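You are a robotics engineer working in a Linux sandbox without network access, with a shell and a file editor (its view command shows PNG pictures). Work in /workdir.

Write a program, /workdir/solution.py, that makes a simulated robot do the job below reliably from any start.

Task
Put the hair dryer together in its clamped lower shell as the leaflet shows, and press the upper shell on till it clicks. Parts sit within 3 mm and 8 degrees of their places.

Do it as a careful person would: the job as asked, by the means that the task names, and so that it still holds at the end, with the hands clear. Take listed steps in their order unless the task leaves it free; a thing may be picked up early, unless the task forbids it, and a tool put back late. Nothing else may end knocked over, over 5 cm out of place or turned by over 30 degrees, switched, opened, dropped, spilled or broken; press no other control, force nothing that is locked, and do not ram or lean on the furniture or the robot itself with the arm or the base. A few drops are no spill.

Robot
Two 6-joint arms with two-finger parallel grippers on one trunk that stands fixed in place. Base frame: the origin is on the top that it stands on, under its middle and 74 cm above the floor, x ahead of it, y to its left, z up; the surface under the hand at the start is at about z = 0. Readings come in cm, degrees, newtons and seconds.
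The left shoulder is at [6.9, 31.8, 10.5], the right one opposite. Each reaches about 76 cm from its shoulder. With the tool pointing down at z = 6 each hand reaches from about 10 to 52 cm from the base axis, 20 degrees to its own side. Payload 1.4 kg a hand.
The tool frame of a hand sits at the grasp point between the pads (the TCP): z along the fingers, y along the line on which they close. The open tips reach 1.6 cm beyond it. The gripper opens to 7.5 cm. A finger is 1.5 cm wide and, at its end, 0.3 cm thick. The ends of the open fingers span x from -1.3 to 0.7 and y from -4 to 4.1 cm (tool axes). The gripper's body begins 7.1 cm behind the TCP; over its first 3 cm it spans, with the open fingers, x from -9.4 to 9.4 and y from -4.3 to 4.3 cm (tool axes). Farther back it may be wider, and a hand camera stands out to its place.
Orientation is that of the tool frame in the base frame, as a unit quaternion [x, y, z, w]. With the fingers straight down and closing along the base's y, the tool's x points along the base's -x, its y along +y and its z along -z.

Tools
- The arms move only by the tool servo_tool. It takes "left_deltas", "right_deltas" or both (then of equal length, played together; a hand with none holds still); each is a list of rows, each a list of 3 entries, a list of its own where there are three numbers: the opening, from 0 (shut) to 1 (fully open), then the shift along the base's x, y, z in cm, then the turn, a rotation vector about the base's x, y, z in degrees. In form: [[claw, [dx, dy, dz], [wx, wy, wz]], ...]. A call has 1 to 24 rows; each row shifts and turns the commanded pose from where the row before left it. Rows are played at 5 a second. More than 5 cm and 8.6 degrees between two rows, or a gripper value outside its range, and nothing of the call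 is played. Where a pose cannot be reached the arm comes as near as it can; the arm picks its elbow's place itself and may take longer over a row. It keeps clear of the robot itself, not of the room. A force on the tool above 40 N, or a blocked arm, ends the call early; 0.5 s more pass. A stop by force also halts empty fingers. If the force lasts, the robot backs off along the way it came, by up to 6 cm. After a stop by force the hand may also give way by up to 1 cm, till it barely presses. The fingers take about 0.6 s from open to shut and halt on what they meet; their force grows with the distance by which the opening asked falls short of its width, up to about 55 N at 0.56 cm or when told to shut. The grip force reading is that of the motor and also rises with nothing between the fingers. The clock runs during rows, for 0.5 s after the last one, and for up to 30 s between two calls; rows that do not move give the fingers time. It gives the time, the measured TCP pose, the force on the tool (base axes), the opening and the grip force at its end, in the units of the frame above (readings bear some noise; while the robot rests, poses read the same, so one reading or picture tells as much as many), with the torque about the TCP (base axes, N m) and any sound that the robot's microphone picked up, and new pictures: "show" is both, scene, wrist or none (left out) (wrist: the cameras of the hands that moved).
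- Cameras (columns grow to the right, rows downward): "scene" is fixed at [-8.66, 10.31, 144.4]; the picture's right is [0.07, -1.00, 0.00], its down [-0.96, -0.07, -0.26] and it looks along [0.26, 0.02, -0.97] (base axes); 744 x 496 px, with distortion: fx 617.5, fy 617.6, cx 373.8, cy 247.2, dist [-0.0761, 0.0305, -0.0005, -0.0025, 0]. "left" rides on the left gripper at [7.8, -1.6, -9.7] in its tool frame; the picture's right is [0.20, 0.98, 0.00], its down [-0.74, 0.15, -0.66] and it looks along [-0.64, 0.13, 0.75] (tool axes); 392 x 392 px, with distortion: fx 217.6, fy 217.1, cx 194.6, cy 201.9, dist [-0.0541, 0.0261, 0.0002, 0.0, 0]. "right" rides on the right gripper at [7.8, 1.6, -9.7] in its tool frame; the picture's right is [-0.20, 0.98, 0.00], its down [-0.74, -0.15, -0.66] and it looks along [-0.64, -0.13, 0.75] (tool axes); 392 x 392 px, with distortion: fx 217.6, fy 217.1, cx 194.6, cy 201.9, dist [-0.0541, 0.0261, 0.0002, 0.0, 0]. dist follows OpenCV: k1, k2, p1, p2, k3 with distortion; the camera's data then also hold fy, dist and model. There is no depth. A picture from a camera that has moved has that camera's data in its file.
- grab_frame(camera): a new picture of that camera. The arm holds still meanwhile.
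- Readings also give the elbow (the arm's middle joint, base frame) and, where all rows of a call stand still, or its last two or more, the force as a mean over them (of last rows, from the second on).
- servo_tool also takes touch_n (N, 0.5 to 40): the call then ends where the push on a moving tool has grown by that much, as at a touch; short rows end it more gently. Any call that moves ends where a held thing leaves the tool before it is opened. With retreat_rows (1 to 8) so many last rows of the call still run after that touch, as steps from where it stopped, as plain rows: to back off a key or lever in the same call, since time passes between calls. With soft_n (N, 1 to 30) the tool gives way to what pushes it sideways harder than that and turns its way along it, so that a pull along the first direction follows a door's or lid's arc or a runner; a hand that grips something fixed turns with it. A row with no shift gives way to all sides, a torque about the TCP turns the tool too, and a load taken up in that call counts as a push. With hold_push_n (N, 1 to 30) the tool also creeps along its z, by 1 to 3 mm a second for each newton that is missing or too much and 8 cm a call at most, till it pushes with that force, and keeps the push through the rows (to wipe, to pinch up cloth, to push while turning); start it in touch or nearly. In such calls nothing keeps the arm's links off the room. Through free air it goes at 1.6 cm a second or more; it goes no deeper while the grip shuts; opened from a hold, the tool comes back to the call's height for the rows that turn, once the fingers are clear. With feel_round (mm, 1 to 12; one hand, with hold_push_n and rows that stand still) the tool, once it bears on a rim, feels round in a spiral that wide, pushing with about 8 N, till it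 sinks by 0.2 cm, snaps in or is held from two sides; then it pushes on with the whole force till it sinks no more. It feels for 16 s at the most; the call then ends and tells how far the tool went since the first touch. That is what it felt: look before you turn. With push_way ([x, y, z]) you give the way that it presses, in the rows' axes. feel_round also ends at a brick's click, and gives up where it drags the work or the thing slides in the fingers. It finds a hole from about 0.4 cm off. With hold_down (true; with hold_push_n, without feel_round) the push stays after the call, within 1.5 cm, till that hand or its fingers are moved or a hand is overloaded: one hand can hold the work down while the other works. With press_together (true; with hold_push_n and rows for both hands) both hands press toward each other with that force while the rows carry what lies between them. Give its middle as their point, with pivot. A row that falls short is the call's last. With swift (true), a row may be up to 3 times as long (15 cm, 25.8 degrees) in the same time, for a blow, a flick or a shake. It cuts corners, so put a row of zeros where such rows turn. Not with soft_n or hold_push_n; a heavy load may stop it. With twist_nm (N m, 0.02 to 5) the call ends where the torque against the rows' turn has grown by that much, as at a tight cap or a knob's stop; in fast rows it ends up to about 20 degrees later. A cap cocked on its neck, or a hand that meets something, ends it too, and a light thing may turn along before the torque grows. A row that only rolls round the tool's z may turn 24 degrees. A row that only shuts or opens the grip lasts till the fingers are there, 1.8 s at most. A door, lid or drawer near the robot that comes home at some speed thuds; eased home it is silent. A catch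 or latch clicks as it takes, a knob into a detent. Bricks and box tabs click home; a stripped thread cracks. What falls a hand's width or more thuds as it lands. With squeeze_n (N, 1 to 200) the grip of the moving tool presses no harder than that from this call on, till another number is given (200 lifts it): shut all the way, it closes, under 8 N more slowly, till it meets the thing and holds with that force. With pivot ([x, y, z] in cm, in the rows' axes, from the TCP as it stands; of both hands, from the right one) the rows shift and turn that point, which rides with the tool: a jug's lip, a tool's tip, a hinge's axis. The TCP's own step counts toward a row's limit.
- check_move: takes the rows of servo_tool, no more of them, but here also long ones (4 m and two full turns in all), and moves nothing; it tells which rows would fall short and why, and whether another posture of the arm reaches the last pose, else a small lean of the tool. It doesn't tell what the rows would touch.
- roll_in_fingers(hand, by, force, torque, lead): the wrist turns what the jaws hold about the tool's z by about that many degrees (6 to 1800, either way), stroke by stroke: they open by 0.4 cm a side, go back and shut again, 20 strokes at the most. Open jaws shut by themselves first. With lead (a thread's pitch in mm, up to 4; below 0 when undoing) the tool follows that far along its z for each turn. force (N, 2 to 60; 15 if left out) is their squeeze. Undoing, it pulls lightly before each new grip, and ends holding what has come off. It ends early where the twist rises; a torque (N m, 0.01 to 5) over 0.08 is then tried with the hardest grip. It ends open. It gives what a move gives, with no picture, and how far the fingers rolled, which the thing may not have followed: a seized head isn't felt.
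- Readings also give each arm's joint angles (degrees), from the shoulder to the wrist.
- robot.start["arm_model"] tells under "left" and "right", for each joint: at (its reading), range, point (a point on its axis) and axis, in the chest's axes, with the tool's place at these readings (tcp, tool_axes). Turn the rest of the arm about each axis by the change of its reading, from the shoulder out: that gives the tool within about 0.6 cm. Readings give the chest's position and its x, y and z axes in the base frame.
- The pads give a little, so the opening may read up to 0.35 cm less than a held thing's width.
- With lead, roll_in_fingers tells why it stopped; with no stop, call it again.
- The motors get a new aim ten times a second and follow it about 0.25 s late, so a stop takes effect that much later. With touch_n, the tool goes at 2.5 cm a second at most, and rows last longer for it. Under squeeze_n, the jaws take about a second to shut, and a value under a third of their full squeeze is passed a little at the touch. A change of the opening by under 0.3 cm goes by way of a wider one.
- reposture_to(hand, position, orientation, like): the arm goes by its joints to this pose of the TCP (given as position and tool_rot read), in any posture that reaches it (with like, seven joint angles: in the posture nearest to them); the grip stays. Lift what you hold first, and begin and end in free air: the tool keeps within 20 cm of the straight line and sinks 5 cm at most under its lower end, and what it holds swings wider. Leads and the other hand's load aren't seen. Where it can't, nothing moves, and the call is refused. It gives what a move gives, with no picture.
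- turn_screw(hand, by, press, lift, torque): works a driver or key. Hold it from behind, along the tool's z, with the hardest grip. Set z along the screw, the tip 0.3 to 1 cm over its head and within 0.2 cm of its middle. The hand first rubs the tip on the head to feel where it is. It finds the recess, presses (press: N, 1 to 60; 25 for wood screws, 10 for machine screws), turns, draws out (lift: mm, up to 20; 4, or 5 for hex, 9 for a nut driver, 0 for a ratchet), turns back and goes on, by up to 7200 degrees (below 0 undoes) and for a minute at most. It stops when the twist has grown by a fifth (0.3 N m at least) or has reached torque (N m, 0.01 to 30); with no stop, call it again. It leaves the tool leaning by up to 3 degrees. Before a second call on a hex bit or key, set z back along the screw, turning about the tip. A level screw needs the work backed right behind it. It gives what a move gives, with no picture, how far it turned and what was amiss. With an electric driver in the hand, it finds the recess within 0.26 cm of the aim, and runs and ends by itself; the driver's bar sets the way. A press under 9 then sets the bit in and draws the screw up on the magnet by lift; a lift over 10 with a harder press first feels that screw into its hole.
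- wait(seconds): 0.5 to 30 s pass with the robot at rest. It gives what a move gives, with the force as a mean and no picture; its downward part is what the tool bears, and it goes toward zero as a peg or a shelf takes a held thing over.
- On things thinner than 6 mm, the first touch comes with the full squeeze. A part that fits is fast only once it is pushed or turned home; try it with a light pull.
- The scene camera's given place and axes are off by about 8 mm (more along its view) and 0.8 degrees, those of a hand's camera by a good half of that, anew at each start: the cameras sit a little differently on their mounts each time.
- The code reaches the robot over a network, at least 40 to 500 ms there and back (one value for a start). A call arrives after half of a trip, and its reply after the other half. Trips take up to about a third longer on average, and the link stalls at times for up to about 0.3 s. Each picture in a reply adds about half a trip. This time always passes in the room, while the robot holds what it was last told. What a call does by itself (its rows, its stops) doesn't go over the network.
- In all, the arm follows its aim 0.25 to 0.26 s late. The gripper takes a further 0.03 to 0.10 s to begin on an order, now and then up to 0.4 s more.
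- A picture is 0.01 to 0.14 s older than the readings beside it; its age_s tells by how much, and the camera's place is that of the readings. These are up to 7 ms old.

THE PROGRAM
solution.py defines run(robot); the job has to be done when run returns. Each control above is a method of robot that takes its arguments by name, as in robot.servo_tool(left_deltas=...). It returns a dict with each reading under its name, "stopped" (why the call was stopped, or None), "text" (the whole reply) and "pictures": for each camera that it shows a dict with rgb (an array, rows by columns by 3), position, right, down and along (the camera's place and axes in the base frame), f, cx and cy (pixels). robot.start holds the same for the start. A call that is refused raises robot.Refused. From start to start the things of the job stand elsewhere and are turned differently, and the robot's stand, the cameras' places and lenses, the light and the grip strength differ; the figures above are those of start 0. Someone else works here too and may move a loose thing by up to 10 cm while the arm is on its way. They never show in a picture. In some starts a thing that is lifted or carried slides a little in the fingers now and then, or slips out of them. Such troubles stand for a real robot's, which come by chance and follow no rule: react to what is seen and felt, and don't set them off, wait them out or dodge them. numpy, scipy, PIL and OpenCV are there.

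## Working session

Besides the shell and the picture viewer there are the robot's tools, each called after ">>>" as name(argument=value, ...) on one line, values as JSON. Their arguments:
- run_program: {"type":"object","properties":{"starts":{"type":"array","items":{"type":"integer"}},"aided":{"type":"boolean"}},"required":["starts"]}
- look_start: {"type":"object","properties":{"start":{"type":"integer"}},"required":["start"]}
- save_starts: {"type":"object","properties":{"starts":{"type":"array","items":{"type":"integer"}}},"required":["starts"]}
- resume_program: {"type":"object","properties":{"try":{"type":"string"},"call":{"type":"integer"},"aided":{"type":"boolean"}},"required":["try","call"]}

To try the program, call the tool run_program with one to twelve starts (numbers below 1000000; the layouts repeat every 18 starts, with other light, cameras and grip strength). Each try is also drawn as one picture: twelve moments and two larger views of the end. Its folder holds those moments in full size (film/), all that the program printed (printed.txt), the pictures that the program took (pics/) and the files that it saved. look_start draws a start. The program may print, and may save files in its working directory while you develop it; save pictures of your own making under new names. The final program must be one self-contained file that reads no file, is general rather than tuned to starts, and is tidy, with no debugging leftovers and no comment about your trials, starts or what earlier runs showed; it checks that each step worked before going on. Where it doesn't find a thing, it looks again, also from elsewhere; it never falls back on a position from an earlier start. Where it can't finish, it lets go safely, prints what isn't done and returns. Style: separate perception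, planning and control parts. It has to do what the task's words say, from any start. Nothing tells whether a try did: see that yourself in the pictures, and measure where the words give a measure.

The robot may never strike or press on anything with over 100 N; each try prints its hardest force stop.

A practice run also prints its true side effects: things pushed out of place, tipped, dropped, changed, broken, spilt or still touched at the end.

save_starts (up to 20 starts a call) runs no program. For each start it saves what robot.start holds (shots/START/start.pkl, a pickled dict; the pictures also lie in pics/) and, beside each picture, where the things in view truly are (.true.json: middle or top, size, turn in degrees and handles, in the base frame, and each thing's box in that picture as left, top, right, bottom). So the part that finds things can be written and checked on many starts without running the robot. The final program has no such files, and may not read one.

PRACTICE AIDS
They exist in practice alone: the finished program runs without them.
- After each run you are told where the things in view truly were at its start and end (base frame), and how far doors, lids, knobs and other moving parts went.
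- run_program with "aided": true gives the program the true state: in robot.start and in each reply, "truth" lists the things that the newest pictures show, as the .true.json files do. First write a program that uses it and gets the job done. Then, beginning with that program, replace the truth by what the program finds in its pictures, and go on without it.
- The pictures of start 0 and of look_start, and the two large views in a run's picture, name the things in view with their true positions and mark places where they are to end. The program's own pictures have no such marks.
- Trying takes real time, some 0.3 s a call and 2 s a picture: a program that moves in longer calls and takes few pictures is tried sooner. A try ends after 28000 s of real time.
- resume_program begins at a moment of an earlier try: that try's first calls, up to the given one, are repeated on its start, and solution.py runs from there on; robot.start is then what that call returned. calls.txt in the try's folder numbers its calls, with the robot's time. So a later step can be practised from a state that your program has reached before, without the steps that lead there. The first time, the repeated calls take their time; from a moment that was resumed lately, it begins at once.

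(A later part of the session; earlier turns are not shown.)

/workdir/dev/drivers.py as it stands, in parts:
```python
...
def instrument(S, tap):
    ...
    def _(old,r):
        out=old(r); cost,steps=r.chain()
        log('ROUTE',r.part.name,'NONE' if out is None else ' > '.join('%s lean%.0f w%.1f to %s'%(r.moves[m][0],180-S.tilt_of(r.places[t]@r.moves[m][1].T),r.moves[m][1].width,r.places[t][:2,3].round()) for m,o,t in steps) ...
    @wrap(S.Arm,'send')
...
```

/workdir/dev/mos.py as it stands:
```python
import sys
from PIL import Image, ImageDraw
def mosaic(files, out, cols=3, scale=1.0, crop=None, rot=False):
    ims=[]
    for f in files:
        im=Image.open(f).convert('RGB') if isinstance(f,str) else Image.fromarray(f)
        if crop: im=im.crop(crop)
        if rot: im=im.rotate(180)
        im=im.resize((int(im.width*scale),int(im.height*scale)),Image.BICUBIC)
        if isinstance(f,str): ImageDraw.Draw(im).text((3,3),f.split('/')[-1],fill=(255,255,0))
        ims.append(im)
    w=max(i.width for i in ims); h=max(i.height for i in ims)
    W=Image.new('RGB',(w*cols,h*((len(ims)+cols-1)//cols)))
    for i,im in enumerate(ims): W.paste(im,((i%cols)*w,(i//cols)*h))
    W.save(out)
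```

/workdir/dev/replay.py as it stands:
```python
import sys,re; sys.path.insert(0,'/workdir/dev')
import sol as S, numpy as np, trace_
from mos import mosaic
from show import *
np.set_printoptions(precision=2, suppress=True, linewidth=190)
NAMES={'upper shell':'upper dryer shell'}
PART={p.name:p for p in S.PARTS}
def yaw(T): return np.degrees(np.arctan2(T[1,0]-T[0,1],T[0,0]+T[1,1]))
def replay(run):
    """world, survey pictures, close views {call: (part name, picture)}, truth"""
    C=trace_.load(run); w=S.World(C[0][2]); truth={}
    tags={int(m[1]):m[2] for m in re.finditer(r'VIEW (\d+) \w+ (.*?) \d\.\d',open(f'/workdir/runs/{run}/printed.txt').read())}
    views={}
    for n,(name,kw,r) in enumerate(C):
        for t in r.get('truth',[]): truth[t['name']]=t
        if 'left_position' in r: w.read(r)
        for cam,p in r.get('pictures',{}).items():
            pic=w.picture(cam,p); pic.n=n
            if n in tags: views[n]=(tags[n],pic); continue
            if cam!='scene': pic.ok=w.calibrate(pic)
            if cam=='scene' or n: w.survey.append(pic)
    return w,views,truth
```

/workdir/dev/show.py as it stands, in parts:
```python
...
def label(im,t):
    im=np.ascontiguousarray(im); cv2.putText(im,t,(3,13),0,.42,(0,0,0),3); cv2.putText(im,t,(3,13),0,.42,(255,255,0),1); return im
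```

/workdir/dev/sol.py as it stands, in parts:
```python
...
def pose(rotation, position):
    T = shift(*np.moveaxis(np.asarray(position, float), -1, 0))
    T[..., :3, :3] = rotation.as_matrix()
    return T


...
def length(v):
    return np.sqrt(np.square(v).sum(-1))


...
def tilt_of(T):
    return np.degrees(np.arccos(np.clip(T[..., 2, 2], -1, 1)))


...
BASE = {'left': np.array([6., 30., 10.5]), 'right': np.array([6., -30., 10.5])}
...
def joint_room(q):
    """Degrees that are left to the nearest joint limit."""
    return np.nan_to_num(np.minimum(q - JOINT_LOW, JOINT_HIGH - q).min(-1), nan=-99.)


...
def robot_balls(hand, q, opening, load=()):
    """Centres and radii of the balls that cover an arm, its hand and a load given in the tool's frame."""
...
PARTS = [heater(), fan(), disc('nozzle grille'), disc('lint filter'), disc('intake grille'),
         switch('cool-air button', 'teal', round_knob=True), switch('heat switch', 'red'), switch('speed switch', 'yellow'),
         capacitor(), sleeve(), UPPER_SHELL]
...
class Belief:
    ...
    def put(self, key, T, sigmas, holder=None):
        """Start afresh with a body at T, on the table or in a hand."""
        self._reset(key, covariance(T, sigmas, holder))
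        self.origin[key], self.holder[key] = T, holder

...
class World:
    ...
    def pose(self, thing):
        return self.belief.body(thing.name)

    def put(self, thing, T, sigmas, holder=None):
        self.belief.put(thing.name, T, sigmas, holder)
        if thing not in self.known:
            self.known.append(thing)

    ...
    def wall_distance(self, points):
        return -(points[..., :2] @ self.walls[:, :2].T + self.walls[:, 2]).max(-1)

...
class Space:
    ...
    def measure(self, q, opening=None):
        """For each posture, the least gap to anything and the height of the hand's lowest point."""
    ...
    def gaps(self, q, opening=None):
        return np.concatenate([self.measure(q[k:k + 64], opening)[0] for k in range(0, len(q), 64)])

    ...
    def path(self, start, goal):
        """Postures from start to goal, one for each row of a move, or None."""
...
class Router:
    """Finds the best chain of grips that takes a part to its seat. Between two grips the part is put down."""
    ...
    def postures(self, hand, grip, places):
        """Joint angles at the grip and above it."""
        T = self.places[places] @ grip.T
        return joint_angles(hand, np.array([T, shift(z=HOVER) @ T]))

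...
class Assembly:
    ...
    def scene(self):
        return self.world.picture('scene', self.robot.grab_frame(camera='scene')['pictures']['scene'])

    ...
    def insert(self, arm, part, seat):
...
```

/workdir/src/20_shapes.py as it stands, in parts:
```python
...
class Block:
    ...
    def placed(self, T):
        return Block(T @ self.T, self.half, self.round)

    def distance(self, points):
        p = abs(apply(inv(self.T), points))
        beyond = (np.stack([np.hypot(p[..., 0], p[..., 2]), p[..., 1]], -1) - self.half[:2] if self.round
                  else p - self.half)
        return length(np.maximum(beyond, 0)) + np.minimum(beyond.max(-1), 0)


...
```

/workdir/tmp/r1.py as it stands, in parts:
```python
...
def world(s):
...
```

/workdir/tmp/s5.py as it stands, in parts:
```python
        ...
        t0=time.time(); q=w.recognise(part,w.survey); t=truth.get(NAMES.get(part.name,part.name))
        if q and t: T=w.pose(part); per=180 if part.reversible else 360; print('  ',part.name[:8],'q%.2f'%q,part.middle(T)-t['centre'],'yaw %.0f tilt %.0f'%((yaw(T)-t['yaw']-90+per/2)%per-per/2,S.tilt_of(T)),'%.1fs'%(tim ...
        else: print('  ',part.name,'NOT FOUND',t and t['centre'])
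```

View /workdir/tmp/a.png

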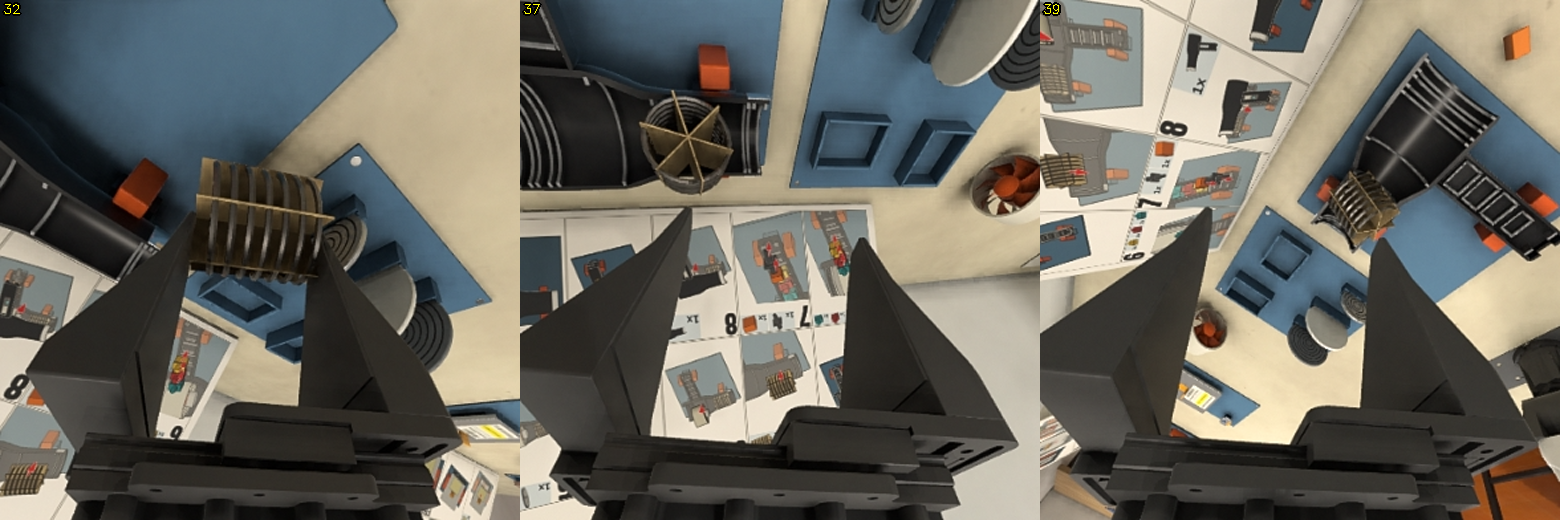

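```bash
cd /workdir && cat > tmp/r2.py <<'EOF'
import sys; sys.path.insert(0,'dev'); sys.path.insert(0,'tmp')
from r1 import *
for s,k in eval(sys.argv[1]):
    w=world(s)
    for p in S.PARTS[:k]: w.put(p,w.pose(S.LOWER_SHELL)@p.seat,[.1]*6)
    p=S.PARTS[k]; r=S.Router(w,p); last=len(r.places)-1; T=w.pose(p)
    print(s,p.name,T[:3,3],'yaw %.0f'%yaw(T),'dist',[round(S.length((T[:3,3]-S.BASE[h])[:2]),1) for h in S.HANDS],'reachable picks',np.isfinite(r.costs[:,last]).sum(),'seat moves',np.isfinite(r.costs[:,:r.seat_count]).any(1).sum())
    rows=[]
    for m in np.flatnonzero(np.isfinite(r.costs[:,last])):
        h,g=r.moves[m]; q=r.postures(h,g,np.array([last])).reshape(-1,6); sp=r.spaces[h]; op=min(g.width+.5,7.5); gap=sp.gaps(q,op).min()
        c,rad=S.robot_balls(h,q,op); names={t.name:min((b.placed(w.pose(t)).distance(c[:,7:])-rad[7:]).min() for b in t.blocks) for t in w.known if t is not p}
        n=min(names,key=names.get); rows.append((gap,h,'lean%.0f'%(180-S.tilt_of(T@g.T)),g.width,n,round(names[n],2),'low %.2f'%sp.measure(q,op)[1].min(),'wall %.1f'%(w.wall_distance(c[:,5:])-rad[5:]).min()))
    for row in sorted(rows,key=lambda x:-x[0])[:2]: print('     ',round(row[0],2),*row[1:])
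    best=[(S.joint_room(r.postures(h,g,np.array([last]))).ravel(),h,180-S.tilt_of(T@g.T),g.width,r.postures(h,g,np.array([last]))[0,0]) for h,g in r.moves]
    print('     best room',*sorted(best,key=lambda b:-b[0].min())[0])
EOF
python tmp/r2.py "[(3,7),(3,9),(6,1),(6,9),(11,7),(9,8),(9,9),(9,10)]"; python - <<'EOF'
import sys; sys.path.insert(0,'/workdir/dev')
from replay import *
ims=[]
for s in (3,6,11,9):
    import glob
    f=glob.glob(f'/workdir/shots/{s}/pics/*scene.png')[0]; ims.append(label(cv2.imread(f)[...,::-1].copy(),str(s)))
mosaic(ims,'/workdir/tmp/a.png',cols=2)
EOF
```

```text
3 speed switch [ 55.  -13.9   1. ] yaw 141 dist [np.float64(65.8), np.float64(51.6)] reachable picks 28 seat moves 114
      -0.35 right lean30 1.4 leaflet -0.18 low 0.50 wall 12.3
      -0.98 right lean20 2.2 leaflet -0.98 low 1.11 wall 13.7
     best room [60.89 62.75] left 70.0 2.2 [ -42.77   48.75   -1.6  -117.11    3.54    1.29]
3 cord sleeve [ 41.7  -44.88   1.2 ] yaw 4 dist [np.float64(83.0), np.float64(38.7)] reachable picks 14 seat moves 52
      -1.18 right lean0 2.2 upper shell 7.28 low 0.81 wall -2.5
      -1.18 right lean0 2.2 upper shell 7.54 low 1.41 wall -2.5
     best room [59.35 55.5 ] right 30.0 2.2 [-26.46  13.28  25.65 -65.39  14.68  26.99]
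6 fan motor [45.18 57.2   3.6 ] yaw 130 dist [np.float64(47.7), np.float64(95.6)] reachable picks 0 seat moves 54
     best room [ 3.9  -7.12] left 19.99999999999997 4.0 [ 48.    53.45 -44.65  -5.9  -19.8   81.5 ]
6 cord sleeve [ 15.51 -29.09   1.2 ] yaw -163 dist [np.float64(59.8), np.float64(9.6)] reachable picks 19 seat moves 33
      -0.53 right lean40 2.2 upper shell 10.92 low 0.87 wall 15.1
      -0.78 right lean40 2.2 upper shell 11.01 low 0.41 wall 15.1
     best room [21.87 21.06] right 10.000000000000028 2.2 [  6.79 -41.45  63.13 -31.52   1.76  10.06]
11 speed switch [44.7 28.4  1. ] yaw -39 dist [np.float64(38.7), np.float64(70.1)] reachable picks 29 seat moves 64
      -0.49 left lean20 2.2 heater coil 0.21 low 1.17 wall 21.0
      -0.51 left lean20 1.4 intake grille 0.19 low 0.56 wall 20.5
     best room [52.17 56.95] left 40.0 2.2 [  6.23  10.67  32.83 -74.07 -27.15 -37.67]
9 capacitor [62.3  9.7  1.1] yaw -155 dist [np.float64(59.8), np.float64(68.9)] reachable picks 8 seat moves 66
      -0.58 left lean50 1.8 lower shell 0.46 low -0.58 wall 22.1
      -0.96 left lean50 1.8 lower shell 0.56 low -0.96 wall 22.1
     best room [49.35 54.19] right 79.99999999999999 1.8 [  38.46   58.24   -9.31 -128.65  -13.25   -2.38]
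9 cord sleeve [56.31 18.13  1.2 ] yaw 129 dist [np.float64(51.7), np.float64(69.6)] reachable picks 10 seat moves 32
      -1.07 left lean20 2.2 leaflet -0.37 low 1.23 wall 16.8
      -1.19 left lean20 2.2 leaflet -0.49 low 0.67 wall 16.9
     best room [54.27 54.27] left 50.0 2.2 [ -4.54  32.62   6.96 -78.96 -33.73 -34.08]
9 upper shell [77.8  13.04  0.2 ] yaw -134 dist [np.float64(73.8), np.float64(83.7)] reachable picks 0 seat moves 34
     best room [-99. -99.] left 130.0 3.6 [  0.33    nan    nan    nan -33.23 146.66]
```

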